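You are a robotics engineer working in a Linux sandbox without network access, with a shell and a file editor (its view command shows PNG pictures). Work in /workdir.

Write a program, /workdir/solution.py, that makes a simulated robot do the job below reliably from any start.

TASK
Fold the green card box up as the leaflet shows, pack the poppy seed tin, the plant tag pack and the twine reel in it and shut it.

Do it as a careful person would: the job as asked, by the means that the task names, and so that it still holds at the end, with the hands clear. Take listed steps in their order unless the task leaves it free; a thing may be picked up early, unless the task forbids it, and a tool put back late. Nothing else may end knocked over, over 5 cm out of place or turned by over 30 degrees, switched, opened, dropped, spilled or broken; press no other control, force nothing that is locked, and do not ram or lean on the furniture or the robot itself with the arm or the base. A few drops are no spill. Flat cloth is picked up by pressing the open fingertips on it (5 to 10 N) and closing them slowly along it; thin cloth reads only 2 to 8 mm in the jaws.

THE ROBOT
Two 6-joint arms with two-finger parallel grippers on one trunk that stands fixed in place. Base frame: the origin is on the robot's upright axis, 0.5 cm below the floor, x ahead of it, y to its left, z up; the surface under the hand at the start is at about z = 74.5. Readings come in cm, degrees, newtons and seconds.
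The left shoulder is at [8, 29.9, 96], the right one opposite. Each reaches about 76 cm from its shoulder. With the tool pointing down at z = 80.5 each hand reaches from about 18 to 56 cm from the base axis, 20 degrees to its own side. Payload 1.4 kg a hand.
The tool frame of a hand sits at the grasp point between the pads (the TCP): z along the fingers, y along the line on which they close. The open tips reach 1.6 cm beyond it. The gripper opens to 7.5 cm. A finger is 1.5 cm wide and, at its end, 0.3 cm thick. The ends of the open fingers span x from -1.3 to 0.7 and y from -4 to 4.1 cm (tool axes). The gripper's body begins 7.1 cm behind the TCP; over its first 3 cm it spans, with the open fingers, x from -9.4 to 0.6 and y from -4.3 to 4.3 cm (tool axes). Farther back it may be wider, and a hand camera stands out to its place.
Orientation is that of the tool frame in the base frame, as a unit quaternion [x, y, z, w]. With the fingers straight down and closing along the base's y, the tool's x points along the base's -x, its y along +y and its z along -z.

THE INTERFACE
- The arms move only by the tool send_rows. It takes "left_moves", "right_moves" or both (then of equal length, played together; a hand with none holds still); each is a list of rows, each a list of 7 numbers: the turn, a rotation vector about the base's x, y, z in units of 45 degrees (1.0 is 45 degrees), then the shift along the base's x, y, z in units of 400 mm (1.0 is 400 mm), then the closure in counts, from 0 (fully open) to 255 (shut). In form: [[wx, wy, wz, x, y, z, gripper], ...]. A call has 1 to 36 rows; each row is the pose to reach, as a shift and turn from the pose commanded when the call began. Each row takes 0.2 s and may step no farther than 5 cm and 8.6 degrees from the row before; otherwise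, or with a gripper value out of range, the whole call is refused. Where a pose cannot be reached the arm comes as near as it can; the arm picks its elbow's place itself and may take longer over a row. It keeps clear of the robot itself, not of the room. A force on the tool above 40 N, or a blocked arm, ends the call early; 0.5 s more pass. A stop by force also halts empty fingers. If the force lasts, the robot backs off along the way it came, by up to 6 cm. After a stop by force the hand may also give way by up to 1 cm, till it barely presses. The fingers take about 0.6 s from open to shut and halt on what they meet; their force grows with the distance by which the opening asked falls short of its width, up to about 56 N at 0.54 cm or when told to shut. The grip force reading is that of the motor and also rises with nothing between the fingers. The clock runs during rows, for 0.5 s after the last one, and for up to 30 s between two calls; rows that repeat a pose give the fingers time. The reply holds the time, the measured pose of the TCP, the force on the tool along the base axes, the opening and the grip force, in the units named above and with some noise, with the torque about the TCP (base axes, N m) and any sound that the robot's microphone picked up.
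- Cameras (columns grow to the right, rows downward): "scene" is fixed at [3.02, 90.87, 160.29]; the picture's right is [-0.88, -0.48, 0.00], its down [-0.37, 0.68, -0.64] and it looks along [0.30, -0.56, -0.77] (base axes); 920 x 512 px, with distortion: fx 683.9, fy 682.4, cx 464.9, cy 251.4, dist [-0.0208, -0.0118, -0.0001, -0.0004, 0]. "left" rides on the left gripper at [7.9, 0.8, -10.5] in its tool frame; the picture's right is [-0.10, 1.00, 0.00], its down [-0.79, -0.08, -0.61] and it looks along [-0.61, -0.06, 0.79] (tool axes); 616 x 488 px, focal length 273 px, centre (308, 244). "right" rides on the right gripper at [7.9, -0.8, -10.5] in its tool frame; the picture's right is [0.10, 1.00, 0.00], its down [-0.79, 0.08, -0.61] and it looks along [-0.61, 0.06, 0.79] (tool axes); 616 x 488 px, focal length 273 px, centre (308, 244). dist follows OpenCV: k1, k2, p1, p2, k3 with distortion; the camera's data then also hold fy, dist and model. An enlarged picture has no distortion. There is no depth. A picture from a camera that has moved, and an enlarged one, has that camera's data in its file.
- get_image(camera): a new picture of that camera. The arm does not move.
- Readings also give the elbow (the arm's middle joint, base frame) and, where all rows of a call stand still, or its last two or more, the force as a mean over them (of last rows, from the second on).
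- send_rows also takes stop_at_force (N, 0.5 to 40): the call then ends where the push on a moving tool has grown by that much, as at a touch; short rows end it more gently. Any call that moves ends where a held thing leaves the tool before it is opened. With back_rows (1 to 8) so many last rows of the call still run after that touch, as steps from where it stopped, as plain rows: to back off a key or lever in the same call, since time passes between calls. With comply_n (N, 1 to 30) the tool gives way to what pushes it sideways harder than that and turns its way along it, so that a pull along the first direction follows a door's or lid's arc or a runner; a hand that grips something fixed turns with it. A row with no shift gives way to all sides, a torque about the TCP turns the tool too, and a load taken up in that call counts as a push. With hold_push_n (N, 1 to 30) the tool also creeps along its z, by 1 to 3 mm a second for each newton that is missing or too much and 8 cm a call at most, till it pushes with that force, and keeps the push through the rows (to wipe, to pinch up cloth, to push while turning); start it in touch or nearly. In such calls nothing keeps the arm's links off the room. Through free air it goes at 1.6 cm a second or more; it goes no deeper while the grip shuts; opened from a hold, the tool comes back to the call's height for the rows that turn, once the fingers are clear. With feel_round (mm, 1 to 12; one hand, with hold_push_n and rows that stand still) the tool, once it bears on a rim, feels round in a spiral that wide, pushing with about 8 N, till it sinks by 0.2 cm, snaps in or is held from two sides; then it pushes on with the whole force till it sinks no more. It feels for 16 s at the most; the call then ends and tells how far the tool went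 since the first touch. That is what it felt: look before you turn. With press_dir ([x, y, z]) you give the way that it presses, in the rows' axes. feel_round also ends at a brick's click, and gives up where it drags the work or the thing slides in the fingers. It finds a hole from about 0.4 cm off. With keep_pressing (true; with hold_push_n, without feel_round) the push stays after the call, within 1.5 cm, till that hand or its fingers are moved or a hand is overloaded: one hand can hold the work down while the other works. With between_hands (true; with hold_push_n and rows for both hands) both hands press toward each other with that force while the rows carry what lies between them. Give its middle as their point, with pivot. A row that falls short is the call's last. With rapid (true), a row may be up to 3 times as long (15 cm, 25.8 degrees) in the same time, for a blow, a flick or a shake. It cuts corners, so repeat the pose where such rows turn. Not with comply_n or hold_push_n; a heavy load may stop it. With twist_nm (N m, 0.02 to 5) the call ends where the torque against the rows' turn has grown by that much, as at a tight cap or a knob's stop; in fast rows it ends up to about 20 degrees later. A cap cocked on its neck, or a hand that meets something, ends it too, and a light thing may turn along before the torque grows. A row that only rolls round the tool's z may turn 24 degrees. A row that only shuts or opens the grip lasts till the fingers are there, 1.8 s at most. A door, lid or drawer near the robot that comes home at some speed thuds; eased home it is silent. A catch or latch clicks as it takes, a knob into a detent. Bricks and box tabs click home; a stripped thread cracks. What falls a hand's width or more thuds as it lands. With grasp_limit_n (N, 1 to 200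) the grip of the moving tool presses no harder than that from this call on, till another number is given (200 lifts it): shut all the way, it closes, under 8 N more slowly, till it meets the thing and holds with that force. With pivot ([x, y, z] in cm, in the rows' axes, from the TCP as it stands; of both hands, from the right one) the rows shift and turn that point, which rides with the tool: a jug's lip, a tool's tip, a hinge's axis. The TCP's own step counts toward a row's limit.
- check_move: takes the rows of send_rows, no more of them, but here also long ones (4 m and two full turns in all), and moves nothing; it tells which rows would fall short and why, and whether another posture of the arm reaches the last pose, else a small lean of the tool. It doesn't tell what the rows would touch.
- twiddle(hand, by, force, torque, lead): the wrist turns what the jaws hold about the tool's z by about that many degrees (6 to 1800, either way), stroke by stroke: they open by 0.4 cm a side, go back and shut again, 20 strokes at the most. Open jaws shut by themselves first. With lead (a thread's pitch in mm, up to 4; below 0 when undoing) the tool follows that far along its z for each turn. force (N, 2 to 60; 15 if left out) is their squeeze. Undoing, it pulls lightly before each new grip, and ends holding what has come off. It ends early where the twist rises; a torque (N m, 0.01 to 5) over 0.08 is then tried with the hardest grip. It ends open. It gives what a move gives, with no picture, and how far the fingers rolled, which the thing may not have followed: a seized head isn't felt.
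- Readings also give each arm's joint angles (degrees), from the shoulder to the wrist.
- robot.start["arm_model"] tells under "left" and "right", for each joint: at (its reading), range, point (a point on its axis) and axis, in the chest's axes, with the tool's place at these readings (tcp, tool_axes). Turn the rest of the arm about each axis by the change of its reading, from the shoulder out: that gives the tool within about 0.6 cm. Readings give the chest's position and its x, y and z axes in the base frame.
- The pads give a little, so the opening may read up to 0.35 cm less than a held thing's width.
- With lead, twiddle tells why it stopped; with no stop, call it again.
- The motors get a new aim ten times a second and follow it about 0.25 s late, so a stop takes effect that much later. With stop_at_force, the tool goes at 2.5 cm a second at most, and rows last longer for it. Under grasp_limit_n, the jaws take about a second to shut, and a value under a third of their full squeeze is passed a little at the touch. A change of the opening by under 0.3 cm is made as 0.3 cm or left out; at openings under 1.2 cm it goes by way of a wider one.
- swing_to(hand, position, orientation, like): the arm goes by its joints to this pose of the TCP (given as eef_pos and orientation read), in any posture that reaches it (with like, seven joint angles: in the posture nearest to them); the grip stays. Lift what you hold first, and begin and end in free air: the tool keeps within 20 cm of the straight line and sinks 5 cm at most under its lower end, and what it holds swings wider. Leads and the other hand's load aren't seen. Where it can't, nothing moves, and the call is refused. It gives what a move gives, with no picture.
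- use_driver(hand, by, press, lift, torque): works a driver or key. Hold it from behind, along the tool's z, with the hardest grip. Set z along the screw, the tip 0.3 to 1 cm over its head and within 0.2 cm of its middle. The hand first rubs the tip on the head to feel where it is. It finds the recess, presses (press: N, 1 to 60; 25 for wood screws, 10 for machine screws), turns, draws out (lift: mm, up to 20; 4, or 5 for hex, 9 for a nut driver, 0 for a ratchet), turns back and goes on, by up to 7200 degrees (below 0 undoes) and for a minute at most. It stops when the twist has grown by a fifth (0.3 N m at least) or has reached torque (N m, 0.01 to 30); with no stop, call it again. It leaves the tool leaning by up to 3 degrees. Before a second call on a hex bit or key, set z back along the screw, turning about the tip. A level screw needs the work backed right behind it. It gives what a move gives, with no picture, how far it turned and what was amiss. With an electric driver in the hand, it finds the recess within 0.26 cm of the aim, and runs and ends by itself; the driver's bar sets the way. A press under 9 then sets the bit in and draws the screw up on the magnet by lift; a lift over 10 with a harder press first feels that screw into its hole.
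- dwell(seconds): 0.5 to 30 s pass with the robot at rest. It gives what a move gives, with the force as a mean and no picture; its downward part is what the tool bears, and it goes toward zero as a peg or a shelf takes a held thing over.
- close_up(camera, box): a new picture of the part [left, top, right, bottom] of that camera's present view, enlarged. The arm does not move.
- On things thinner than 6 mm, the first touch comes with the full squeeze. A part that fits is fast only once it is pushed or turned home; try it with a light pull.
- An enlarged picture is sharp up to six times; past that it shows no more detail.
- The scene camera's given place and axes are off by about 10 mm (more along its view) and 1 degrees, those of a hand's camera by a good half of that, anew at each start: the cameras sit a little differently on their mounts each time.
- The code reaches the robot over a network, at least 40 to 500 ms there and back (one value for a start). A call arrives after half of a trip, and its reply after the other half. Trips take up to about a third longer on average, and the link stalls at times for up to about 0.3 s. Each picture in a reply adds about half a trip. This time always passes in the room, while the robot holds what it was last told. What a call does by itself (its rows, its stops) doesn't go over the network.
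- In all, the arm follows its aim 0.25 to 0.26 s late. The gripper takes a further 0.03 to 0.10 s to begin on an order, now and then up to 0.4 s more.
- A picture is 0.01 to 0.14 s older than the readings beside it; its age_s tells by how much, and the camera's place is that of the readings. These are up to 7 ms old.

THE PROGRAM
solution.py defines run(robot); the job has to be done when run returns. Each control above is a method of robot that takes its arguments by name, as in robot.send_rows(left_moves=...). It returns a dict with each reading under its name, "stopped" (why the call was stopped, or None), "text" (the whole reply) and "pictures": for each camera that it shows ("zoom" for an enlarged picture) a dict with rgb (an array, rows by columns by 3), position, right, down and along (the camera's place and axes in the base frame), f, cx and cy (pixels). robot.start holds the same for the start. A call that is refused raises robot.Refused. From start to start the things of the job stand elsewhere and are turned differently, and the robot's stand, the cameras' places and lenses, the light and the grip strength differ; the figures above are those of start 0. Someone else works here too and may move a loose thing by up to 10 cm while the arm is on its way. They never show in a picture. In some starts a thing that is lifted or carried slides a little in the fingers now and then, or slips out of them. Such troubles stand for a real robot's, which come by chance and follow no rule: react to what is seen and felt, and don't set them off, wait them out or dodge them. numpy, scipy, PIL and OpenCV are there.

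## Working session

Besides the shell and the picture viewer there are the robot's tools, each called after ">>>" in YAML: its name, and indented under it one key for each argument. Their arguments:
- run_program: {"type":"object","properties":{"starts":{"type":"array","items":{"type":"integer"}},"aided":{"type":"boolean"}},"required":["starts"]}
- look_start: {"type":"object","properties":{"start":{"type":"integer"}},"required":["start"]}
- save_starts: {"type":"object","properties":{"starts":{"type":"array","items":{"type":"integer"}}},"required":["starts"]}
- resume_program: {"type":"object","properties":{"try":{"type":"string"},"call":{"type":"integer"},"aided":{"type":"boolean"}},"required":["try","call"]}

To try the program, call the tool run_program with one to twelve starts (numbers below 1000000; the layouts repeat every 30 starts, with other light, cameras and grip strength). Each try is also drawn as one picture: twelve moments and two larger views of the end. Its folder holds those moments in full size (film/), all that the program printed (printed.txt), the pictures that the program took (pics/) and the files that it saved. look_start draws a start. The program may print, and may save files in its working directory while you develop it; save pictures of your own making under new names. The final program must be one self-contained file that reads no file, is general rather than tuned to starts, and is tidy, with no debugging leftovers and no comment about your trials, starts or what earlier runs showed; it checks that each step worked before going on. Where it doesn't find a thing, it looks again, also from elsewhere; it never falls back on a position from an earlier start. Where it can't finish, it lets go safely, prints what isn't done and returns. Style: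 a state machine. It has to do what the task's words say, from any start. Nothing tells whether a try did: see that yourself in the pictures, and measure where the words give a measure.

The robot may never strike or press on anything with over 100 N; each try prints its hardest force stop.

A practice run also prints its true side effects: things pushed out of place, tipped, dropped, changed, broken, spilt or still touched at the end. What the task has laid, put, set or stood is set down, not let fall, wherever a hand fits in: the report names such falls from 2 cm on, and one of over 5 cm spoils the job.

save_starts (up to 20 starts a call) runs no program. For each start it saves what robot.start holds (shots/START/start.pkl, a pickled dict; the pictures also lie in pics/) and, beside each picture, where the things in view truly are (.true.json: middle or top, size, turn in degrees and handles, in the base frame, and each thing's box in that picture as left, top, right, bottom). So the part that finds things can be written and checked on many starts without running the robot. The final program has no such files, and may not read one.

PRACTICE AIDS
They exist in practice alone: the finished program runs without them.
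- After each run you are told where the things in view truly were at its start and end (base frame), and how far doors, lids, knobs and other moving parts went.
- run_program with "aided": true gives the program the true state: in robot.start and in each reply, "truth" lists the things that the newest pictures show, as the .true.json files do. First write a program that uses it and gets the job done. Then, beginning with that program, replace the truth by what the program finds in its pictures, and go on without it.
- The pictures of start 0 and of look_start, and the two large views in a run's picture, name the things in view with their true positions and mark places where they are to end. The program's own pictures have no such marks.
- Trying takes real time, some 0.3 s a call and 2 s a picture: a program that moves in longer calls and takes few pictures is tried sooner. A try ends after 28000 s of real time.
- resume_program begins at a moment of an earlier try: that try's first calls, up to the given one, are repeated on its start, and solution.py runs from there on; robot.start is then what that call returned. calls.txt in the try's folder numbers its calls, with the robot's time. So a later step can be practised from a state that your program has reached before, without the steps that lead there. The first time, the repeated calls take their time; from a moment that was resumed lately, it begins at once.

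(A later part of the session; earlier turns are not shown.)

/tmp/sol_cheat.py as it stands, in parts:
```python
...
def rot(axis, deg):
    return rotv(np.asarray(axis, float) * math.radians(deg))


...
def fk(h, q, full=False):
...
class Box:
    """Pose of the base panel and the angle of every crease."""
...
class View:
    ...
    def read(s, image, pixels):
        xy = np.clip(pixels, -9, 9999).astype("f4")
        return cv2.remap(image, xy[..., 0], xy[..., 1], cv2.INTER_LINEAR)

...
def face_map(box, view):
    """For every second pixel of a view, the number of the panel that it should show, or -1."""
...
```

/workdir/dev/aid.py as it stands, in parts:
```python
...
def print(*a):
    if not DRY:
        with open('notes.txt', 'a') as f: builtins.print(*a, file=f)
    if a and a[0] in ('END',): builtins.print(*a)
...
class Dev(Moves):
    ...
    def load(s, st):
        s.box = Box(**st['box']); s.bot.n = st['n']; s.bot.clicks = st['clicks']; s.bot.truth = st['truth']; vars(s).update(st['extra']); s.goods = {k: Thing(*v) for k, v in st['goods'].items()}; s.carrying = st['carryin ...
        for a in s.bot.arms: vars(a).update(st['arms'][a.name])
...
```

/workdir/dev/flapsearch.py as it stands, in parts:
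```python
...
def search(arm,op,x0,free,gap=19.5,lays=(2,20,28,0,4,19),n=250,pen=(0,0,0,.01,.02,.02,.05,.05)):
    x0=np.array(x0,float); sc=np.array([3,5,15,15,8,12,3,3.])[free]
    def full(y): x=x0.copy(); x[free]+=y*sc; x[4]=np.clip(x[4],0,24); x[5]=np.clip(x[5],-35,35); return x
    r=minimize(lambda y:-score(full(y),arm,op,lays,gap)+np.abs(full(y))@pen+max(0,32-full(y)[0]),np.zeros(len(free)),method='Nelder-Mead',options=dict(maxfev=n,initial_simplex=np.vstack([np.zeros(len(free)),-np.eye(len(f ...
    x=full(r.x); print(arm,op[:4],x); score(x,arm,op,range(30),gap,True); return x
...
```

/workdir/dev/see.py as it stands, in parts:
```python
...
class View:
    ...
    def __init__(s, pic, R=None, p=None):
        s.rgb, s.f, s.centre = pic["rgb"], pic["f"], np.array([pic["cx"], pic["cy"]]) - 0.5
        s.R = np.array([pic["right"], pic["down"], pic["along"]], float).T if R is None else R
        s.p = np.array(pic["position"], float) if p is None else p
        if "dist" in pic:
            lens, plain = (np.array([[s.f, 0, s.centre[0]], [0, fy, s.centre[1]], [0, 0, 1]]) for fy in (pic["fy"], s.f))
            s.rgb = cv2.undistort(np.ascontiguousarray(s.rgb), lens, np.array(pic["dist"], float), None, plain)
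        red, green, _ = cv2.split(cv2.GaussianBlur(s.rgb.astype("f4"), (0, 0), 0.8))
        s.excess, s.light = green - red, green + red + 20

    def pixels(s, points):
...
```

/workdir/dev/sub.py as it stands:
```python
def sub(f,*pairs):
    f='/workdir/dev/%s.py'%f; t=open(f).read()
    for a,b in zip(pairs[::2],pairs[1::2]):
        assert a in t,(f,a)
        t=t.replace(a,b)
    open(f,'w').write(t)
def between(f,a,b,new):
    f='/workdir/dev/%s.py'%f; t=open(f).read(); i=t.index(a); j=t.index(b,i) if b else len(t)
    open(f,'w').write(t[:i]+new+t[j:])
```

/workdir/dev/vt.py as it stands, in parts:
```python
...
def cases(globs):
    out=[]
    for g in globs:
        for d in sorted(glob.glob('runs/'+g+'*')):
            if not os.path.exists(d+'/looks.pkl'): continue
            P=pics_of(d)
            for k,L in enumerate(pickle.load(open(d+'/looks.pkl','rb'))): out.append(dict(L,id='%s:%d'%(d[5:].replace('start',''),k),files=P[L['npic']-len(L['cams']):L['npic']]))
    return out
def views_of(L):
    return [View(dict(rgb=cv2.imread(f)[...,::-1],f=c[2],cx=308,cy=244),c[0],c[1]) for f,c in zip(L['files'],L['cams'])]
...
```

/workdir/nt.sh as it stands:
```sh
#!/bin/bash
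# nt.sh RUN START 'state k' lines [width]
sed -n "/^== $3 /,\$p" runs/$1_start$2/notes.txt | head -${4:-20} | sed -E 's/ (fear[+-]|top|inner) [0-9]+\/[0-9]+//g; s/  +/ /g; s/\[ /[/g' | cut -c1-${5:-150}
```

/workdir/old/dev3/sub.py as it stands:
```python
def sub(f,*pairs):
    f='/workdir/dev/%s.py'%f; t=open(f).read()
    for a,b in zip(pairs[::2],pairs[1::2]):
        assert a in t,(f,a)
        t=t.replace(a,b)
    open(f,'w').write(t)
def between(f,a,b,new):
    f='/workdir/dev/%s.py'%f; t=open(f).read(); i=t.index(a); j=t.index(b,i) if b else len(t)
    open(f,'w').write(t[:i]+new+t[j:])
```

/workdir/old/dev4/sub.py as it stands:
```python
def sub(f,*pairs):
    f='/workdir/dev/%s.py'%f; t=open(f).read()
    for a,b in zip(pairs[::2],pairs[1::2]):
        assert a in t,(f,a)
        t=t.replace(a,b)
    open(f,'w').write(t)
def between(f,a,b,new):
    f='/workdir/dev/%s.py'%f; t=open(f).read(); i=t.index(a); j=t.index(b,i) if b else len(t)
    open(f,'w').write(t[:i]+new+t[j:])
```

View /workdir/m.png

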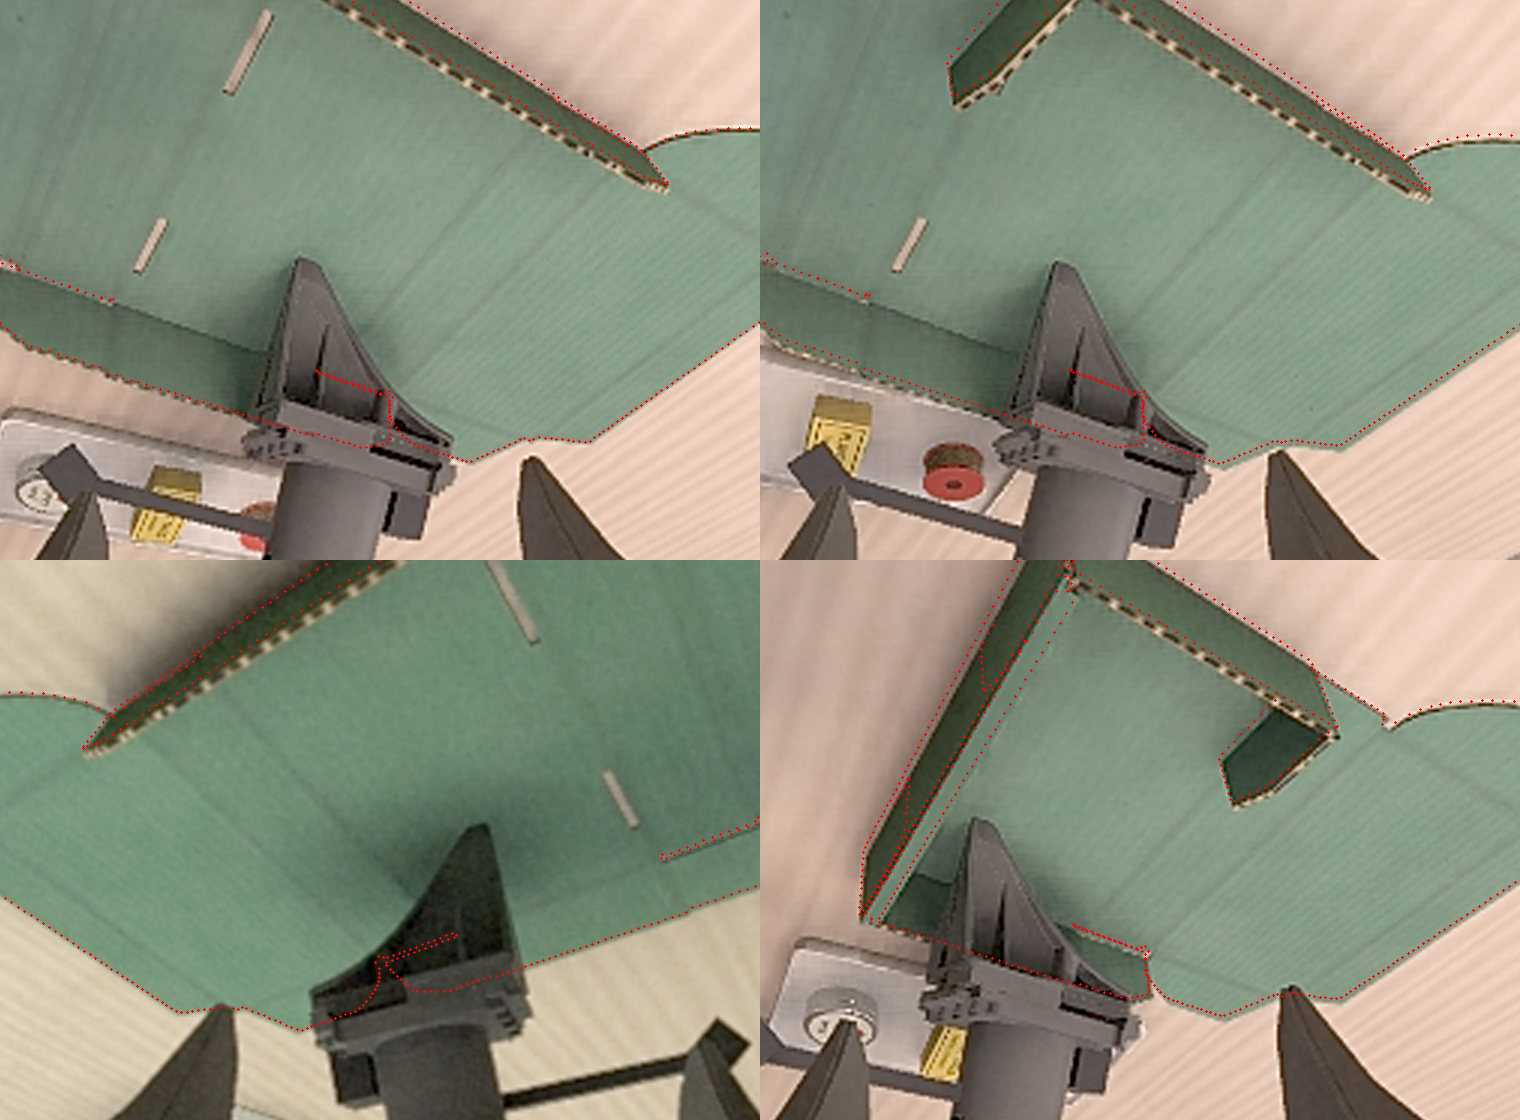

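```bash
cd /workdir; cat > /tmp/g.py <<'E'
import sys; sys.argv=['x']; __name__='m'
exec(open('dev/vt.py').read())
C=[c for c in cases(['07','08','09']) if c['cal'] and c['true']]
import collections
seen=collections.defaultdict(list)
for L in C:
    st=L['id'].split('_')[1].split(':')[0]
    for v,f in zip(range(9),L['files']):
        key=(st,f.split('_')[-1][0])
        if len(seen[key])>=6: continue
        V=views_of(L)[v]; t=Box(**L['true']); fm=face_map(t,V)
        m=cv2.erode((fm>=0).astype('u1'),np.ones((5,5)))>0; o=cv2.dilate((fm>=0).astype('u1'),np.ones((9,9)))==0
        r=(V.excess/V.light)[::2,::2]; l=V.light[::2,::2]
        seen[key].append([*np.percentile(r[m],[25,50,90]),*np.percentile(r[o],[50,95,99]),np.median(l[m]),np.median(l[o])])
for k,v in sorted(seen.items()): print(k,np.median(v,0).round(2))
E
python3 /tmp/g.py
```

```text
('0', 'l') [  0.14   0.15   0.16  -0.03  -0.     0.01 186.57 154.68]
('0', 'r') [  0.13   0.14   0.15  -0.04  -0.     0.01 191.79 254.49]
('12', 'l') [  0.14   0.14   0.16  -0.04  -0.01   0.   254.58 186.1 ]
('12', 'r') [  0.14   0.15   0.16  -0.04  -0.     0.01 186.08 230.12]
('15', 'l') [  0.24   0.25   0.27  -0.     0.03   0.07 211.75 146.02]
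('15', 'r') [  0.21   0.22   0.24  -0.03   0.02   0.03 195.11 222.98]
('18', 'l') [  0.1    0.11   0.12  -0.08  -0.06  -0.01 211.06 145.9 ]
('18', 'r') [  0.16   0.17   0.18  -0.03   0.     0.05 177.26 211.76]
('19', 'l') [  0.2    0.21   0.23   0.01   0.03   0.05 292.08 210.48]
('19', 'r') [  0.21   0.22   0.25   0.01   0.05   0.06 257.09 224.32]
('2', 'l') [  0.14   0.15   0.17  -0.05  -0.02   0.15 236.55 157.93]
('2', 'r') [  0.19   0.2    0.21  -0.01   0.02   0.04 234.12 312.25]
('20', 'l') [  0.18   0.18   0.2   -0.03  -0.     0.05 217.65 135.02]
('20', 'r') [  0.19   0.2    0.22  -0.01   0.02   0.04 212.83 248.35]
('27', 'l') [  0.18   0.19   0.21   0.     0.03   0.08 233.25 182.48]
('27', 'r') [  0.14   0.15   0.16  -0.02   0.01   0.03 229.83 211.15]
('28', 'l') [  0.15   0.16   0.17  -0.03  -0.01   0.12 243.3  136.41]
('28', 'r') [  0.14   0.15   0.16  -0.05  -0.02  -0.   246.37 254.75]
('3', 'l') [  0.21   0.22   0.24  -0.01   0.01   0.05 226.03 182.73]
('3', 'r') [  0.16   0.17   0.18  -0.04  -0.01   0.   220.74 241.48]
('35', 'l') [  0.21   0.22   0.23  -0.01   0.01   0.04 183.48 108.19]
('35', 'r') [  0.15   0.16   0.18  -0.04  -0.01   0.01 233.85 248.26]
('37', 'l') [  0.2    0.21   0.23  -0.01   0.02   0.05 299.44 164.87]
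('37', 'r') [  0.15   0.16   0.18  -0.04  -0.     0.02 266.23 237.26]
('4', 'l') [  0.16   0.16   0.18  -0.03   0.     0.03 236.76 136.16]
('4', 'r') [  0.17   0.18   0.2   -0.04   0.02   0.03 245.67 265.94]
('5', 'l') [  0.19   0.2    0.21  -0.04  -0.01   0.02 205.67 136.83]
('5', 'r') [  0.21   0.22   0.24  -0.02   0.02   0.04 203.79 229.02]
('58', 'l') [  0.12   0.13   0.15  -0.07  -0.05   0.01 177.32 176.95]
('58', 'r') [  0.15   0.17   0.19  -0.04   0.     0.01 141.34 190.92]
('7', 'l') [  0.21   0.22   0.23   0.     0.03   0.05 250.19 136.13]
('7', 'r') [  0.2    0.21   0.23  -0.05  -0.     0.02 206.3  183.53]
```

```bash
cd /workdir; cat > /tmp/e.py <<'E'
from sub import *
sub('see','''        s.excess, s.light = green - red, green + red + 20
''','''        card = (green - red > 0.07 * (green + red + 20)) & (green > 50)
        if card.sum() > 2000:  # take out the camera's colour cast
            red = red * np.median((0.68 * green[card] - 3.2) / (red[card] + 1e-3))
        s.excess, s.light = green - red, green + red + 20
''')
E
export OMP_NUM_THREADS=1; python3 dev/vt.py 093_start18 093_start58 093_start35 093_start19 | tail -1; cd dev; PYTHONPATH=. python3 /tmp/e.py; cd ..;  python3 dev/vt.py 093_start18 093_start58 093_start35 093_start19 | grep -v -e recover -e tuck_flap| sed -E 's/ (top|inner) [0-9]+\/[0-9]+//g' | awk 'NF>7 || /pos/' | tail -40
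```

```text
116 pos [ 0.3  15.54 17.35] loose [ 2.2 61.1 73.7] share [0.13 0.19 0.63] t 0.79
093_18:15 left_front_ear 82/100 [-0.1 -0.2] 0.2 fear+ 53/72
093_18:18 front_wall 70/100 [ 0.1 -0.1] 0.1 front 80/89
093_18:25 right_wing 79/100 [ 0.1 -0.1] 0.2 wing+ 108/95
093_18:33 press_home 30/100 [ 2.5 -0. ] -0.6 back 2/28 lid 47/-2
093_18:34 press_home 78/100 [-0.  -0.1] 0.0 tuck 89/73
093_18:35 press_home 66/100 [ 0.2 -0. ] -0.1 back 8/28 lid 31/-2 tuck 96/73
093_58:18 left_wing 75/100 [-0.3 -0.3] 0.2 wing+ 104/94
093_58:19 right_wing 76/100 [-0.4 -0.3] -0.0 wing+ 111/94
093_58:20 right_wing 74/100 [-0.5 -0.4] -0.1 wing+ 110/94
093_58:29 press_home 17/100 [ 6.2 -0.8] -2.8 lid 72/-2 tuck 85/71
093_58:30 press_home 71/100 [-0.3 -0.3] -0.3 tuck 86/71
093_58:32 press_home 19/100 [ 6.1 -0.4] -2.9 lid 72/-2 tuck 82/68
093_58:33 press_home 69/100 [-0.3 -0.2] -0.1 tuck 86/68
093_58:35 press_home 18/100 [ 6.5 -1. ] -5.5 lid 66/-2 tuck 81/68
093_58:36 press_home 68/100 [-0.3 -0.3] -0.3 tuck 89/68
093_58:38 press_home 17/100 [ 5.  -0.6] -1.5 back 20/28 lid 67/-2 tuck 92/66
093_58:39 press_home 71/100 [-0.4 -0.1] -0.3 tuck 88/66
093_58:41 press_home 16/100 [ 5.6 -0.6] -2.3 lid 69/-2 tuck 88/66
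093_58:42 press_home 67/100 [-0.4 -0.4] -0.3 tuck 85/66
093_35:9 right_side 35/100 [ 0.  -1.6] -0.2 side- 92/48
093_35:10 right_side 54/100 [-0.1 -0.9] 0.2 side- 89/48
093_35:11 left_side 81/100 [-0.1 -0.5] -0.4 side- 66/48
093_35:12 left_side 83/100 [-0.1 -0.4] -0.2 side- 61/48
093_35:19 left_front_ear 78/100 [-0.1 -0.3] -0.0 side+ 74/52 side- 54/36 fear+ 71/-5
093_35:20 right_front_ear 59/100 [-0.3  0.2] 0.5 side+ 68/52 fear+ 92/-5 fear- 17/33
093_35:21 right_front_ear 60/100 [-0.3  0.3] 0.4 side+ 66/52 fear+ 90/-5 fear- 17/35
093_35:22 right_front_ear 60/100 [-0.2  0.2] 0.2 side+ 66/53 fear+ 90/-5 fear- 17/35
093_35:23 right_front_ear 60/100 [-0.3  0.3] 0.4 fear+ 89/-5 fear- 17/34
093_35:24 right_front_ear 60/100 [-0.2  0.3] 0.3 fear+ 88/-5 fear- 17/36
116 pos [ 0.26  1.3  15.86] loose [ 1.7 19.3 68.2] share [0.18 0.41 0.75] t 0.68
```

```bash
cd /workdir; export OMP_NUM_THREADS=1; python3 dev/vt.py 07 08 093_start0 093_start12 093_start27 093_start37| grep -v -e recover -e tuck_flap -e press_home -e shut_lid -e ' lid ' | sed -E 's/ (top|inner) [0-9]+\/[0-9]+//g' | awk 'NF>7 || /pos/' | tail -24; ./nt.sh 093 35 'right_side 1' 48 130
```

```text
076_4:7 left_wing 77/100 [-0.1 -0. ] 0.2 wing+ 108/94
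077_4:2 left_wing 73/100 [-0.1 -0. ] 0.1 wing+ 109/94
077_4:13 finish 84/100 [-0.   0.1] 0.4 back 50/86 tuck 44/36
079_4:3 finish 82/100 [-0.1  0.1] 0.2 tuck 113/87
081_4:19 left_wing 77/100 [-0.1 -0.1] 0.2 wing+ 107/94
084_28:11 front_wall 77/100 [0.2 0.2] -0.5 front 80/89
084_28:17 left_wing 78/100 [-0.2 -0.2] -0.2 wing+ 114/94
084_3:16 front_wall 75/100 [ 0.1 -0. ] -0.2 front 79/89
084_3:22 left_wing 71/100 [ 0.1 -0.2] 0.2 wing+ 113/94
084_3:23 right_wing 76/100 [ 0.1 -0.3] 0.2 wing+ 107/94
084_5:14 right_front_ear 49/100 [-0.2  0.1] 0.4 fear- 4/40
093_0:19 left_wing 77/100 [ 0.1 -0.2] 0.1 wing+ 107/94
093_0:25 pack_tags 77/100 [ 0.3 -0. ] -0.2
093_0:26 pack_reel 76/100 [ 0.3 -0. ] -0.3
093_12:18 left_wing 68/100 [ 0.1 -0.2] 0.6 wing+ 114/95
093_12:19 right_wing 71/100 [ 0.1 -0.2] 0.4 wing+ 110/95
093_27:13 front_wall 74/100 [-0.2 -0.1] 0.1 front 80/89
093_27:19 left_wing 80/100 [0.2 0.3] 0.2 wing+ 103/93
093_37:19 left_wing 77/100 [-0.2 -0.1] 0.1 wing+ 102/94
518 pos [ 0.22  0.5  15.97] loose [ 1.3 16.3 40.5] share [0.19 0.61 0.79] t 0.56
== right_side 1 131 t 152.8
141 bite r [-1.4 -11.6 0.9] e [0.1 0.5 0.6] F [-6 -16 1] g 4.07 side- 2 box (36.6, 23.1, 0.0, 0)
151 prise r [-1.4 -11.2 2.6] e [0.1 0. -0.6] F [-2 -16 2] g 4.07 side- 25
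157 LOOK 8 0.81 [36.7 23.2] 0 err [-0. 0.1] 0.2 side- 9/9
161 under r [-1.1 -14.2 0.3] e [-0.1 -0.1 0.3] F [-5 -7 3] g 0.0 side- 9 box (36.6, 23.0, 0.0, 0)
175 first r [-0.9 -11.2 4.1] e [0.1 0.6 0.5] F [-1 -5 -3] g 0.0 side- 72
199 over r [-2. -9.9 0.2] e [-1. -2.5 -1.8] F [-5 -15 6] g 0.0 side- 71
205 LOOK 9 0.34 [36.8 21.5] 0 err [0. -1.5] -0.2 side- 92/48
209 LOOK 10 0.54 [36.7 22.2] 0 err [-0.1 -0.9] 0.4 side- 76/48
== right_side 2 209 t 221.4
== left_side 1 209 t 221.4
223 bite l [-2.2 6.9 1.7] e [-0.7 -5.2 1.4] F [0 1 -1] g 4.0 side- 48 box (36.5, 23.0, 0.0, 0)
231 prise l [-1.9 7.4 3. ] e [-0.4 -3.8 -0.2] F [2 0 -2] g 4.0
237 LOOK 11 0.82 [36.6 22.6] 0 err [-0.1 -0.6] -0.4 side+ 0/0 side- 66/48
245 bite l [-1.5 12.4 0.9] e [-0. 0.2 0.6] F [0 14 2] g 4.05
253 prise l [-2.2 7.3 2.9] e [-0.7 -3.9 -0.3] F [1 0 -2] g 3.96 box (36.5, 23.1, 0.0, 0)
259 LOOK 12 0.84 [36.6 22.7] 0 err [-0.1 -0.4] -0.2 side+ 0/0 side- 61/48
267 bite l [-1.6 12.2 0.8] e [-0.1 0.1 0.5] F [1 15 3] g 4.11
275 prise l [-2.3 7.2 2.9] e [-0.8 -4. -0.3] F [0 0 -2] g 4.0
281 LOOK 13 0.82 [36.6 22.9] 0 err [-0. -0.4] -0.3 side+ 0/0 side- 57/48
== left_side 2 281 t 296.9
295 bite l [-1.8 12.2 0.6] e [-0.3 0.1 0.3] F [1 14 2] g 4.14 box (36.5, 23.2, 0.0, 0)
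303 prise l [-1.7 11.3 3.5] e [-0.2 0.1 0.3] F [0 13 3] g 4.14 side+ 38 box (36.5, 23.1, 0.0, 0)
309 LOOK 14 0.80 [36.6 22.9] 0 err [-0.1 -0.4] -0.3 side+ 17/17 side- 56/48
313 under l [-1. 13.8 0.4] e [0. 0.1 0.4] F [2 8 0] g 0.0 side+ 17
325 first l [-1. 11.7 3. ] e [0. 0.1 -0.1] F [2 7 0] g 0.0 side+ 60
347 over l [-1.1 7. 2.5] e [-0.1 -0.3 0.5] F [-1 5 10] g 0.0 side+ 143 bear+ -20 fear+ -20 box (36.5, 23.2, 1.0, 0)
353 LOOK 15 0.67 [36.5 22.8] 1 err [-0.1 -0.4] 0.2 side+ 83/85 side- 55/48 fear+ 0/-10 bear+ 0/-10
== left_side 3 353 t 363.2
== left_front_ear 1 353 t 363.2
359 pinch l [0. -9.2 3.7] e [0. 1.9 1.6] F [1 4 16] g 0.22 side+ 85 bear+ -10 fear+ -10 side- 83 box (36.5, 23.9, 1.0, 0)
369 LOOK 16 0.72 [43.8 21.2] 0 err [-0.3 -0.2] 0.1 side- 55/48 fear+ -11/-10 bear+ 0/-10
377 stuck l [-11.3 11.2 1.9] e [-0.8 3.9 0.5] F [-1 12 6] g 3.06 side+ 35 bear+ -3 fear+ 0 side- 48 box (44.0, 21.3, 0.0, 0)
FAIL left_front_ear 377 Trouble('the card does not give way')
== recover 1 377 t 415.6
394 LOOK 17 0.70 [43.3 20.6] 1 err [-0.2 -0.1] -0.3 side+ 86/52 side- 56/48 fear+ 3/-5 bear+ 0/-6
== left_front_ear 2 394 t 433.2
398 pinch l [0.2 -11.4 2.2] e [0.2 -0.3 0.1] F [-3 2 2] g 0.0 side+ 52 bear+ -6 fear+ -5 side- 23 box (43.7, 22.3, 0.0, 0)
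FAIL left_front_ear 398 Trouble('the fingers have not got hold of the card')
== recover 2 398 t 444.0
415 LOOK 18 0.71 [43.3 20.4] 1 err [-0.4 -1. ] 0.3 side+ 80/52 side- 56/36 fear+ -15/-6 bear+ 0/-7
== left_front_ear 3 415 t 462.3
431 ear l [-4.9 4.2 2.9] e [-0.2 0.1 -0. ] F [-3 1 1] g 3.01 side- 36 box (43.4, 21.3, 1.0, 0)
437 LOOK 19 0.80 [43.4 20.9] 1 err [-0.2 -0.5] -0.2 side+ 74/52 side- 54/36 fear+ 95/-5 bear+ 0/-6
== left_front_ear 4 437 t 491.5
== right_front_ear 1 437 t 491.5
455 ear r [-4.3 -6.2 4.9] e [-0.1 -0.3 0.3] F [-5 -6 0] g 3.01 side- 48 fear- 49 box (43.3, 21.4, 1.0, 0)
461 LOOK 20 0.59 [43.2 21.7] 1 err [-0.3 0.2] 0.5 side+ 68/52 fear+ 91/-5 bear+ 0/-6
```

```bash
cd /workdir; cat > tr.py <<'E'
"""tr.py RUN_startN arm from to: tip path in the box frame"""
import sys,pickle,glob
for n in 'base kin model'.split(): exec(open('dev/%s.py'%n).read())
np.set_printoptions(suppress=True,linewidth=200)
TIP=np.array([.15,0,1.55])
d=sorted(glob.glob('runs/'+sys.argv[1]))[-1]; h={'l':'left','r':'right'}[sys.argv[2]]; a,b=map(int,sys.argv[3:5])
S=sorted([pickle.loads(x) for x in pickle.load(open(d+'/saves.pkl','rb')).values()],key=lambda s:s['n'])
box=Box(**[s for s in S if s['n']<=a and s['box']][-1]['box'])
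import re
for l in open(d+'/notes.txt'):
    m=re.match(r'(\d+) LOOK \d+ ([\d.]+) \[ *(\S+) +(\S+?) *\] (\S+)',l)
    if m and int(m[1])<=a and float(m[2])>.45: box=Box(rot(Z,float(m[5])),np.array([float(m[3]),float(m[4]),box.p[2]]))
def tip(q):
    p,T=fk(h,q); return box.R.T@(p+T@TIP-box.p)
for n,name,tag,r,_,A in pickle.load(open(d+'/log.pkl','rb')):
    if a<=n<=b and name=='send_rows':
        A=A[h]; p=tip(A['q']+A['off']); print(n,p.round(1),'e',(p-tip(A['aim']+A['off'])).round(1),'F',np.round(r[h+'_ft_force']).astype(int),'g',r[h+'_opening'],'dq',(A['q']-A['aim']).round(1) if len(sys.argv)>5 else '',r['stopped'] or '')
E
python3 tr.py 093_start35 r 161 200 1; python3 tr.py 093_start35 l 325 348 1
```

```text
161 [ -1.  -14.2   0.3] e [-0.1 -0.1  0.3] F [-5 -7  3] g 0.0 dq [-0.1 -0.5  0.   0.7 -0.4 -0.4] 
163 [ -0.9 -14.1   0.7] e [ 0.  -0.1  0.4] F [-2 -7 -2] g 0.0 dq [-0.2 -0.4 -0.1  0.8 -0.4 -0.1] 
165 [ -0.9 -14.1   1. ] e [ 0.1 -0.3 -0.1] F [-1 -6 -2] g 0.0 dq [-0.4  0.1  0.   0.2 -0.5  0.1] 
167 [ -0.9 -13.9   1.6] e [ 0.  -0.4 -0.3] F [-1 -6 -3] g 0.0 dq [-0.6  0.4 -0.1  0.5 -0.7 -0.2] 
169 [ -0.9 -13.7   1.9] e [ 0.  -0.7 -0.6] F [ 0 -7 -4] g 0.0 dq [-0.8  0.6  0.3  0.3 -0.4 -0.6] 
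171 [ -0.8 -13.5   2.4] e [ 0.1 -0.4 -0.2] F [-2 -6 -3] g 0.0 dq [-0.6  0.2 -0.   0.6 -0.4 -0.3] 
173 [ -0.8 -12.1   3.8] e [0.1 0.4 0.6] F [ 0 -5 -3] g 0.0 dq [-0.  -0.4 -0.2 -0.5 -0.9  0.4] 
175 [ -0.8 -11.2   4.1] e [0.1 0.6 0.5] F [-1 -5 -3] g 0.0 dq [ 0.4 -0.3 -0.1 -1.1 -0.2  0.2] 
177 [ -0.8 -13.6   0.4] e [ 0.1 -0.5  0.1] F [-1 -1  1] g 0.0 dq [-0.5 -0.4  0.4  0.5 -0.1 -0.7] 
179 [ -0.5 -11.9   2.2] e [0.4 0.7 1.1] F [ 1 -2 -4] g 0.0 dq [-0.3 -0.3 -0.3 -1.8 -2.3  0.4] 
181 [ -0.5 -11.4   2.6] e [0.4 0.1 0.2] F [ 0 -2 -3] g 0.0 dq [-0.4  0.1  0.  -1.4 -0.7  0.1] 
183 [ -0.6 -11.2   2.6] e [ 0.3 -0.7 -0.3] F [-2 -7  1] g 0.0 dq [-0.6 -0.1  0.3  0.7  0.9 -0.5] 
185 [ -0.6 -11.1   2.7] e [ 0.4 -0.6 -0.3] F [-2 -7  1] g 0.0 dq [-0.6 -0.1  0.2  0.7  0.9 -0.4] 
187 [ -0.6 -11.1   2.6] e [ 0.3 -0.6 -0.3] F [ 0 -8  0] g 0.0 dq [-0.5  0.   0.1  0.7  0.9 -0.2] 
189 [-0.7 -9.6  2.9] e [ 0.2 -0.3 -0.2] F [-1 -7  2] g 0.0 dq [-0.3  0.2 -0.3  0.7  0.4 -0. ] 
191 [ -1.9 -10.    1.1] e [-1.  -1.8 -1.7] F [-3 -9  2] g 0.0 dq [-0.5  0.7  0.9  3.6  0.7 -0.7] 
193 [ -2.1 -10.    0.7] e [-1.1 -1.8 -2.1] F [ -4 -10   2] g 0.0 dq [-0.2  1.1  0.8  3.7  1.3 -0.6] 
195 [-2.  -9.8  0.2] e [-1.  -2.5 -1.8] F [ -5 -15   8] g 0.0 dq [-0.7  0.4  1.   5.3  1.3 -1.1] 
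197 [-1.9 -9.8  0.2] e [-1.  -2.5 -1.8] F [ -6 -15   7] g 0.0 dq [-0.7  0.4  0.9  5.4  1.4 -1.1] 
199 [-2.  -9.8  0.2] e [-1.  -2.5 -1.8] F [ -5 -15   6] g 0.0 dq [-0.7  0.4  1.   5.3  1.4 -1.1] 
325 [-1.  11.6  3. ] e [ 0.   0.1 -0.1] F [2 7 0] g 0.0 dq [-0.2  0.   0.1 -0.3  0.1  0.3] 
327 [-0.9 13.4  0.3] e [ 0.2  0.3 -0. ] F [-2 -2  1] g 0.0 dq [-0.2 -0.1 -0.1 -0.2  0.1 -0.4] 
329 [-0.9 12.2  1.7] e [ 0.2 -0.4  0.5] F [ 2  5 -2] g 0.0 dq [ 0.  -0.5  0.3  0.2 -1.4  0.8] 
331 [-0.9 11.3  2.3] e [ 0.1 -0.2 -0.1] F [ 3  6 -4] g 0.0 dq [-0.1  0.3  0.3 -0.6 -0.9  0.4] 
333 [-0.9 11.2  2.4] e [ 0.1  0.7 -0.6] F [ 3  7 -4] g 0.0 dq [-0.8  0.3  0.2 -1.5  0.5 -0.6] 
335 [-0.9 11.2  2.4] e [ 0.1  0.7 -0.5] F [ 1  7 -3] g 0.0 dq [-0.8  0.2  0.3 -1.6  0.5 -0.4] 
337 [-0.9 10.9  2.5] e [ 0.1  0.4 -0.5] F [ 2  7 -4] g 0.0 dq [-0.5  0.1  0.4 -1.6  0.4  0.1] 
339 [-0.9  9.6  2.8] e [ 0.1  0.2 -0.2] F [ 3  7 -2] g 0.0 dq [-0.1 -0.2  0.4 -1.1  0.5  0.3] 
341 [-1.3  7.4  3.3] e [-0.2 -0.8  0.6] F [ 3  5 -1] g 0.0 dq [ 0.4 -0.1 -0.   1.4 -1.6  0.8] 
343 [-1.2  7.1  2.8] e [-0.2 -0.3  0.8] F [0 7 7] g 0.0 dq [-0.7 -0.3 -0.   1.7 -1.7  0.6] 
345 [-1.2  7.   2.6] e [-0.2 -0.3  0.6] F [-1  5 10] g 0.0 dq [-0.5 -0.2  0.1  1.3 -1.6  0.8] 
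347 [-1.2  7.   2.5] e [-0.1 -0.3  0.5] F [-1  5 10] g 0.0 dq [-0.4 -0.2  0.2  0.9 -1.5  0.9] 
```

```bash
cd /workdir; cat > /tmp/s.py <<'E'
import sys,pickle,glob,re
for n in 'base kin model'.split(): exec(open('dev/%s.py'%n).read())
TIP=np.array([.15,0,1.55])
for d in sorted(sum([glob.glob('runs/'+g+'*') for g in sys.argv[1:]],[])):
    try: L=open(d+'/notes.txt').read().split('\n'); log=pickle.load(open(d+'/log.pkl','rb'))
    except: continue
    S=[pickle.loads(x) for x in pickle.load(open(d+'/saves.pkl','rb')).values()]; z=S[-1]['box']['p'][2]
    for l in L:
        m=re.match(r'(\d+) LOOK \d+ ([\d.]+) \[ *(\S+) +(\S+?) *\] (\S+)',l)
        if m: box=Box(rot(Z,float(m[5])),np.array([float(m[3]),float(m[4]),z])); a=int(m[1])+3
        if re.match(r'\d+ first',l): a=int(l.split()[0])+2
        if l.startswith('=='): st=l.split()[1]
        if re.match(r'\d+ over',l) and 'side' in st:
            h={'l':'left','r':'right'}[l.split()[2]]; out=[]; last=-99
            for n,name,tag,r,_,A in log:
                if a<n<=int(l.split()[0]) and name=='send_rows':
                    p,T=fk(h,A[h]['q']+A[h]['off']); p=box.R.T@(p+T@TIP-box.p); th=math.degrees(math.atan2(p[2],abs(p[1])-9.66))
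                    if abs(th-last)>6: out.append('%.0f:%.1f'%(th,math.hypot(p[2],abs(p[1])-9.66))); last=th
            print(d[5:].replace('start',''),h[0],'y%.0f'%box.p[1],'lean %.0f'%math.degrees(math.acos(-T[2,2])),*out,re.findall(r'side. \d+',l))
E
python3 /tmp/s.py 081 084 085 086 093 | sort -k2,2 -s
```

```text
081_15 l y15 lean 40 32:3.1 55:3.1 64:3.0 85:2.9 115:2.9 130:2.7 ['side+ 141']
081_4 l y23 lean 39 6:3.7 41:2.9 52:3.0 62:3.0 83:2.8 113:2.8 123:2.6 129:2.7 ['side+ 142']
084_2 l y12 lean 40 34:3.0 56:2.9 62:2.9 87:2.9 115:3.1 131:3.0 ['side+ 141']
084_20 l y16 lean 40 29:3.2 55:3.0 62:3.0 87:2.9 112:2.9 132:2.7 ['side+ 139']
084_28 l y5 lean 40 34:2.8 56:3.0 89:2.9 116:3.0 133:3.0 ['side+ 137']
084_3 l y18 lean 39 34:3.1 55:3.0 62:3.0 88:3.0 113:2.9 128:2.7 ['side+ 141']
084_5 l y23 lean 40 34:3.0 56:2.9 63:2.8 88:2.9 117:3.2 131:3.1 ['side+ 142']
084_7 l y21 lean 41 6:3.6 41:2.7 53:2.9 64:2.9 84:2.8 116:3.5 129:3.4 ['side+ 143']
093_0 l y20 lean 40 7:3.6 37:2.8 56:2.9 85:2.9 113:3.0 128:2.8 ['side+ 142']
093_12 l y16 lean 40 34:3.0 57:3.0 83:3.0 90:3.0 117:3.2 134:3.0 ['side+ 140']
093_18 l y7 lean 39 4:3.5 39:2.8 57:3.1 70:3.1 88:2.9 116:2.7 132:2.6 ['side+ 138']
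093_27 l y2 lean 40 35:3.0 55:3.0 62:2.9 88:2.7 117:2.9 133:2.9 ['side+ 138']
093_35 l y23 lean 42 34:3.0 55:2.8 63:2.8 92:2.8 124:4.0 133:3.8 ['side+ 143']
093_37 l y21 lean 41 37:3.0 56:2.9 64:2.9 91:2.9 124:3.7 132:3.6 ['side+ 142']
093_58 l y5 lean 40 35:2.8 58:2.9 66:2.9 91:2.9 115:3.1 132:3.1 ['side+ 139']
081_15 r y15 lean 40 48:2.7 58:3.0 67:3.0 84:3.0 116:3.1 132:3.1 ['side- 139']
081_4 r y23 lean 41 43:2.8 57:2.8 65:2.8 85:2.9 117:4.2 134:4.2 ['side- 138']
084_2 r y13 lean 40 42:2.9 56:2.9 90:2.9 119:3.4 133:3.4 ['side- 139']
084_20 r y16 lean 40 49:2.8 58:3.0 66:3.0 87:3.0 118:3.2 133:3.1 ['side- 138']
084_28 r y5 lean 40 34:2.9 53:3.0 62:3.0 95:3.0 119:3.4 133:3.3 ['side- 139']
084_3 r y18 lean 42 38:2.9 53:2.9 60:2.9 67:2.9 91:3.3 122:4.6 133:4.5 ['side- 139']
084_5 r y23 lean 41 52:2.9 61:2.9 100:3.6 121:4.3 133:4.0 ['side- 140']
084_7 r y21 lean 42 40:2.8 54:2.9 62:2.8 78:2.8 87:2.9 121:4.3 134:4.2 ['side- 138']
093_0 r y20 lean 40 10:3.4 52:2.8 60:3.1 69:3.2 87:3.2 116:3.0 133:3.0 ['side- 138']
093_12 r y17 lean 39 7:3.4 45:3.0 58:3.1 67:3.1 83:3.1 119:2.5 129:2.5 ['side- 138']
093_18 r y7 lean 40 39:2.9 52:3.0 59:3.0 90:2.9 119:3.3 132:3.2 ['side- 139']
093_19 r y22 lean 34 25:3.5 35:3.4 43:3.3 49:2.5 59:2.5 67:1.0 57:0.1 87:0.2 ['side- 71']
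093_19 r y22 lean 35 49:22.3 3:7.0 32:3.2 45:3.2 57:2.9 64:1.8 52:0.2 34:0.1 63:0.2 []
093_19 r y22 lean 34 49:22.5 3:7.1 32:3.4 46:3.2 54:2.9 61:2.8 20:0.4 45:0.2 55:0.2 []
093_19 r y22 lean 36 49:22.8 2:6.9 32:3.5 45:3.3 53:2.5 66:2.6 78:2.6 102:1.6 125:1.2 ['side- 134']
093_27 r y2 lean 41 30:3.0 53:2.9 62:3.0 90:2.9 118:3.8 133:3.8 ['side- 140']
093_35 r y23 lean 35 45:3.2 57:3.1 90:2.9 70:1.1 59:0.8 46:0.2 ['side- 71']
093_37 r y22 lean 39 13:3.5 50:2.9 58:3.1 66:3.1 88:3.1 112:2.8 130:2.7 ['side- 140']
093_58 r y5 lean 42 32:2.9 54:2.9 65:2.9 94:3.2 121:4.1 133:4.1 ['side- 139']
```

```bash
cd /workdir; ./nt.sh 093 19 'right_side 1' 12 130; python3 tr.py 093_start19 r 165 215 1
```

```text
== right_side 1 69 t 96.1
81 bite r [-1.7 -11.6 0.6] e [-0.2 0.6 0.3] F [-6 -16 2] g 4.03 box (35.6, 21.9, 0.0, 0)
TEXT 91 ['stopped in row 1 (right hand): the arm was blocked']
FAIL right_side 91 Trouble('stopped in row 1 (right hand): the arm was blocked; the commanded pose is now the measured one')
== recover 1 91 t 125.8
108 LOOK 3 0.96 [35.5 21.7] 0 err [-0.2 -0.1] -0.2 side- 2/2
== right_side 2 108 t 146.9
118 bite r [-1.7 -11.7 0.6] e [-0.2 0.5 0.3] F [-3 -13 2] g 4.03 side- 2
126 prise r [-1.7 -11.1 2.7] e [-0.2 0. -0.5] F [-3 -14 2] g 4.03 side- 29
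132 LOOK 4 0.83 [35.6 21.8] 0 err [-0.1 0.1] 0.1 side- 12/13
136 under r [-1.1 -14.4 -0. ] e [-0.1 -0.5 -0. ] F [-1 -9 11] g 0.0 side- 13 box (35.6, 21.8, 0.0, 0)
152 first r [-0.9 -11.9 3.3] e [0.1 -0.2 -0.1] F [0 -5 -3] g 0.0 side- 57
166 [ -1.1 -11.2   2. ] e [-0.1 -0.7 -0.9] F [-1 -6  1] g 0.0 dq [-0.1  0.5  0.1  1.1  1.3 -1.1] 
168 [ -1.2 -10.9   2.1] e [-0.1 -0.5 -0.8] F [-2 -6  2] g 0.0 dq [ 0.1  0.5 -0.1  1.   1.3 -0.7] 
170 [ -1.2 -10.6   1.7] e [-0.2 -1.2 -1.4] F [-2 -7  2] g 0.0 dq [-0.3  0.7  0.4  1.9  1.8 -1.1] 
172 [ -1.2 -10.5   1.7] e [-0.1 -1.1 -1.3] F [-3 -7  2] g 0.0 dq [-0.2  0.7  0.2  2.   1.9 -1.1] 
174 [ -1.5 -10.1   0.9] e [-0.4 -1.8 -1.8] F [-2 -8  2] g 0.0 dq [-0.4  0.6  0.8  3.   2.5 -1.4] 
176 [-1.5 -9.7  0.1] e [-0.5 -2.4 -1.9] F [ -3 -12   6] g 0.0 dq [-0.7  0.2  1.2  3.9  2.7 -1.8] 
178 [-1.6 -9.7  0.1] e [-0.5 -2.4 -1.9] F [ -5 -12   5] g 0.0 dq [-0.7  0.4  0.8  4.5  2.6 -1.8] 
180 [-1.5 -9.7  0.2] e [-0.5 -2.3 -1.8] F [ -2 -10   5] g 0.0 dq [-0.7  0.3  0.8  4.4  2.7 -1.7] 
183 [ -1.6 -13.2   1. ] e [-0.5 -1.7 -1.4] F [ 2  3 -2] g 0.0 dq [-0.5  0.5  0.4  3.4  1.8 -2.2] 
185 [ -9.  -12.8  23.6] e [-0.1 -1.5 -1.2] F [ 0  0 -2] g 7.5 dq [ 0.6 -3.2  7.5 -3.   3.4  0.5] 
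188 [ -9.  -12.8  23.6] e [-0.1 -1.5 -1.2] F [ 0  0 -2] g 7.5 dq [ 0.6 -3.2  7.5 -3.   3.4  0.5] 
190 [ -4.5 -24.3  16.9] e [-0.4 -1.3 -1.1] F [2 3 1] g 7.5 dq [ 0.9 -1.2  3.7 -1.4  3.7  0.6] 
192 [ -4.5 -24.2  16.9] e [-0.4 -1.3 -1.1] F [2 2 0] g 7.5 dq [ 0.9 -1.2  3.7 -1.5  3.7  0.6] 
194 [ -1.6 -16.6   0.3] e [-0.5 -1.1 -0.3] F [0 0 3] g 0.0 dq [-0.6 -0.  -0.6  4.1  0.1 -1.9] 
196 [ -0.9 -15.1  -0. ] e [ 0.2 -2.  -0.4] F [-3 -7  6] g 0.0 dq [-1.6 -0.5 -0.3  4.9  1.  -2.2] 
198 [ -0.7 -12.4   1.7] e [0.4 0.2 0.6] F [ 1 -1 -2] g 0.0 dq [-0.1 -0.3 -1.1  1.   0.1 -0.8] 
200 [ -0.7 -11.9   2.2] e [ 0.4 -0.4 -0.2] F [ 2 -2 -2] g 0.0 dq [-0.6  0.2 -0.3  0.6  0.2 -1.5] 
202 [ -1.  -11.2   2.4] e [ 0.1 -0.7 -0.6] F [-2 -5  2] g 0.0 dq [-0.5  0.3 -0.   1.2  0.6 -1.6] 
204 [ -1.  -11.2   2.4] e [ 0.1 -0.7 -0.5] F [-1 -5  1] g 0.0 dq [-0.4  0.3 -0.2  1.5  0.8 -1.2] 
206 [ -1.  -11.1   2.5] e [ 0.1 -0.6 -0.5] F [-1 -6  2] g 0.0 dq [-0.3  0.3 -0.3  1.5  0.8 -1.1] 
208 [ -1.2 -11.    2.5] e [-0.1 -0.5 -0.5] F [ 0 -5  0] g 0.0 dq [-0.1  0.3 -0.3  1.5  0.8 -1.1] 
210 [ -1.9 -10.5   1.6] e [-0.8 -1.2 -1.5] F [-1 -7  1] g 0.0 dq [-0.   0.9  0.3  2.5  0.9 -1.5] 
212 [ -1.8 -10.5   1.6] e [-0.7 -1.1 -1.4] F [-3 -9  1] g 0.0 dq [-0.   0.9  0.2  2.5  1.  -1.4] 
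214 [ -1.8 -10.5   1.6] e [-0.7 -1.1 -1.4] F [-3 -8 -1] g 0.0 dq [-0.   0.9  0.2  2.4  1.  -1.4] 
```

```bash
cd /workdir; python3 - <<'E'
import pickle
log=pickle.load(open('runs/093_start19/log.pkl','rb'))
for n,name,tag,r,_,A in log:
    if n in (87,89,91,92,180,181,183): print(n,name,[l for l in r['text'].split('\n') if not l.startswith(('time_s','left_','chest','right_j','right_el','right_m','right_o','right_g'))], [k for k in r if not k.startswith(('left','right'))] if n==180 else '')
E
grep -n CHECK runs/093_start19/notes.txt | head; python3 tr.py 093_start19 r 75 108 1;  python3 tr.py 093_start19 r 225 700 | awk '$0 ~ /g 7\.[45]/' | head -20
```

```text
87 send_rows ['right_eef_pos: [34.29, 10.57, 78.39]', 'right_ft_force: [-1.0, -14.0, -2.1]', "right joints allow a turn about the tool's z of: [60.0, -180.0]"] 
89 send_rows ['right_eef_pos: [34.29, 10.59, 78.4]', 'right_ft_force: [0.0, -13.3, -2.3]', "right joints allow a turn about the tool's z of: [60.0, -180.0]"] 
91 send_rows ['right_eef_pos: [34.93, 13.53, 80.41]', 'right_ft_force: [-0.2, -0.3, 0.8]', "right joints allow a turn about the tool's z of: [60.0, -180.0]", 'stops so far: 1', 'stopped in row 1 (right hand): the arm was blocked; the commanded pose is now the measured one'] 
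92 dwell ['right_eef_pos: [34.87, 12.72, 80.22]', 'right_ft_force: [0.5, 0.3, 0.6]', 'stops so far: 1'] 
180 send_rows ['right_eef_pos: [34.47, 11.92, 76.41]', 'right_ft_force: [-1.6, -9.7, 5.0]', "right joints allow a turn about the tool's z of: [60.0, -180.0]", 'stops so far: 1'] ['stopped', 'text', 'time_s', 'chest position', 'chest axes', 'stops so far', 'truth']
181 dwell ['right_eef_pos: [34.47, 11.92, 76.41]', 'right_ft_force: [-1.1, -11.1, 5.2]', 'stops so far: 1'] 
183 send_rows ['right_eef_pos: [34.47, 8.32, 77.21]', 'right_ft_force: [2.0, 3.3, -1.9]', "right joints allow a turn about the tool's z of: [70.0, -170.0]", 'stops so far: 1'] 
75 [ -2.  -13.3   1.9] e [-0.4 -0.3 -0.1] F [0 1 1] g 3.95 dq [ 0.1  0.   0.2  0.8 -0.   0.1] 
77 [ -1.7 -13.    0.4] e [-0.2 -0.1  0. ] F [ 0 -1  7] g 3.95 dq [ 0.1 -0.2  0.2  0.2  0.1  0.4] 
79 [ -1.7 -11.5   0.6] e [-0.2  0.6  0.3] F [ -4 -15   4] g 4.03 dq [ 0.2 -0.1 -0.2 -0.3 -0.9  0.7] 
81 [ -1.7 -11.5   0.6] e [-0.2  0.6  0.3] F [ -6 -16   2] g 4.03 dq [ 0.2 -0.1 -0.2 -0.3 -0.9  0.8] 
83 [ -1.6 -11.5   1.1] e [-0.   0.6 -0.1] F [  0 -12  -4] g 4.06 dq [ 0.1  0.5 -0.3 -0.9 -1.   0.8] 
85 [ -1.6 -11.4   1.4] e [-0.1  0.3 -0.7] F [  1 -11  -2] g 4.06 dq [-0.   0.8  0.6 -1.9 -0.9  0.6] 
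87 [ -1.7 -11.3   1.9] e [-0.2  0.  -1. ] F [ -1 -14  -2] g 4.06 dq [-0.1  0.8  1.1 -1.8 -0.6  0.4] 
89 [ -1.6 -11.3   1.9] e [-0.1  0.  -1. ] F [  0 -13  -2] g 4.06 dq [-0.1  0.8  1.1 -1.9 -0.4  0.6] 
91 [-0.9 -8.2  4. ] e [0.6 3.1 1. ] F [0 0 1] g 3.95 dq [ 0.6  0.3 -1.5 -4.6 -3.2  2.1] stopped in row 1 (right hand): the arm was blocked; the commanded pose is now the measured one
94 [-1.  -9.1  3.7] e [-0.  -0.1 -0.1] F [-1  0  1] g 3.95 dq [0.  0.1 0.  0.1 0.  0. ] 
96 [-1.  -9.1  3.7] e [-0.  -0.1 -0.1] F [1 0 1] g 3.95 dq [0.  0.1 0.  0.1 0.  0. ] 
98 [ -1.9 -11.    6.2] e [-0.8 -1.3 -1.4] F [-2  1 -1] g 5.15 dq [ 0.   0.9  1.   1.7  0.7 -1.1] 
100 [ -1.9 -11.    6.3] e [-0.9 -1.4 -1.3] F [ 0  1 -2] g 5.15 dq [ 0.   0.9  0.9  2.   0.7 -1.1] 
102 [ -1.9 -11.    6.3] e [-0.9 -1.4 -1.3] F [ 0  1 -3] g 5.15 dq [ 0.   0.9  0.9  2.   0.7 -1.1] 
104 [ -4.2 -24.6  17.2] e [-0.2 -1.7 -0.8] F [2 2 2] g 7.45 dq [ 0.3 -2.1  4.  -1.5  3.9  0.7] 
106 [ -4.2 -24.6  17.2] e [-0.2 -1.7 -0.8] F [2 3 1] g 7.45 dq [ 0.3 -2.1  4.  -1.5  3.9  0.7] 
227 [ -9.  -13.   23.7] e [-0.2 -1.7 -1.1] F [ 1  0 -2] g 7.5 dq  
230 [ -9.  -13.   23.8] e [-0.2 -1.7 -1. ] F [2 2 0] g 7.5 dq  
232 [ -4.4 -24.5  17. ] e [-0.4 -1.4 -1. ] F [2 2 1] g 7.5 dq  
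234 [ -4.4 -24.5  17. ] e [-0.4 -1.4 -1. ] F [2 2 1] g 7.5 dq  
265 [ -9.3 -13.1  23.8] e [-0.5 -1.7 -1. ] F [-1  0 -3] g 7.5 dq  
268 [ -9.4 -13.2  23.8] e [-0.5 -1.8 -1. ] F [ 0  0 -2] g 7.5 dq  
270 [ -4.3 -24.7  17.2] e [-0.3 -1.6 -0.8] F [4 4 2] g 7.5 dq  
272 [ -4.3 -24.6  17.2] e [-0.4 -1.6 -0.8] F [1 3 1] g 7.5 dq  
305 [ -9.3 -13.1  23.9] e [-0.4 -1.7 -0.9] F [ 0  0 -2] g 7.5 dq  
```

```bash
cd /workdir; grep -h CHECK runs/0[6789]*/notes.txt | head -3 | cut -c1-300; grep -l swing_to runs/*/calls.txt | head; cat > /tmp/s2.py <<'E'
import sys,pickle,glob,re
for n in 'base kin model'.split(): exec(open('dev/%s.py'%n).read())
TIP=np.array([.15,0,1.55])
for d in sorted(sum([glob.glob('runs/'+g+'*') for g in sys.argv[1:]],[])):
    try: log=pickle.load(open(d+'/log.pkl','rb'))
    except: continue
    out=[]; E={'left':[],'right':[]}
    def flush():
        for h in E:
            if E[h]: out.append(h[0]+'%.1f'%np.linalg.norm(np.mean(E[h],0))); E[h]=[]
    for n,name,tag,r,P,A in log:
        if name=='send_rows' and r['stopped']: flush(); out.append('|%d %s:%s|'%(n,re.search(r'\((.)|$',r['stopped'])[1],r['stopped'].split(': ')[1][4:9]))
        for h in P:
            if h in A:
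                a,b=fk(h,A[h]['q']),fk(h,A[h]['aim']); E[h].append(a[0]+a[1]@TIP-b[0]-b[1]@TIP)
    flush(); print(d[5:].replace('start',''),*out)
E
python3 /tmp/s2.py 084 093 | cut -c1-260
```

```text
CHECK 383 right hand would fall short: row 12, 13 (row 12: the arm would meet the robot's body; short by 0.4 cm and 0.0 degrees; no clear posture reaches the last pose from here; it does with the tool turned by [-12.0, 8.0, 5.0] degrees abo
CHECK 415 right hand would fall short: row 7, 8, 9, 10, 11, 12 (row 7: the arm would meet the other arm; short by 1.3 cm and 3.0 degrees; another posture of the arm reaches the last pose)
CHECK 416 right hand would fall short: row 7, 8, 9, 10, 11 (row 7: the arm would meet the other arm; short by 0.8 cm and 2.0 degrees; another posture of the arm reaches the last pose)
084_2 l0.3 r0.1 |328 r:held | l0.3 r0.2
084_20 l0.2 r0.1 |299 r:force| l0.2 r0.7 |336 r:held | l0.3 r0.1
084_28 l0.3 r0.1 |314 r:held | l0.3 r0.2
084_3 l0.3 r0.3 |387 r:held | l0.2 r0.3
084_5 l0.3 r0.2 |404 r:held | l0.4 r0.3
084_7 l0.2 r0.1 |359 r:held | l0.4 r0.3
093_0 l0.3 r0.2 |330 r:held | l0.3 r0.2
093_12 l0.3 r0.1 |306 r:held | |326 r:force| l0.4 r0.0
093_18 l0.3 r0.2 |431 r:held | l0.3 r0.2
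093_19 l0.2 r0.1 |91 r:arm w| l0.6 r1.8
093_27 l0.3 r0.1 |346 r:held | l0.2 r0.1
093_35 l0.3 r0.3
093_37 l0.2 r0.2 |334 r:held | l0.4 r0.3
093_58 l0.2 r0.1 |294 r:force| l1.1 r0.3 |333 r:held | l0.5 r0.2
```

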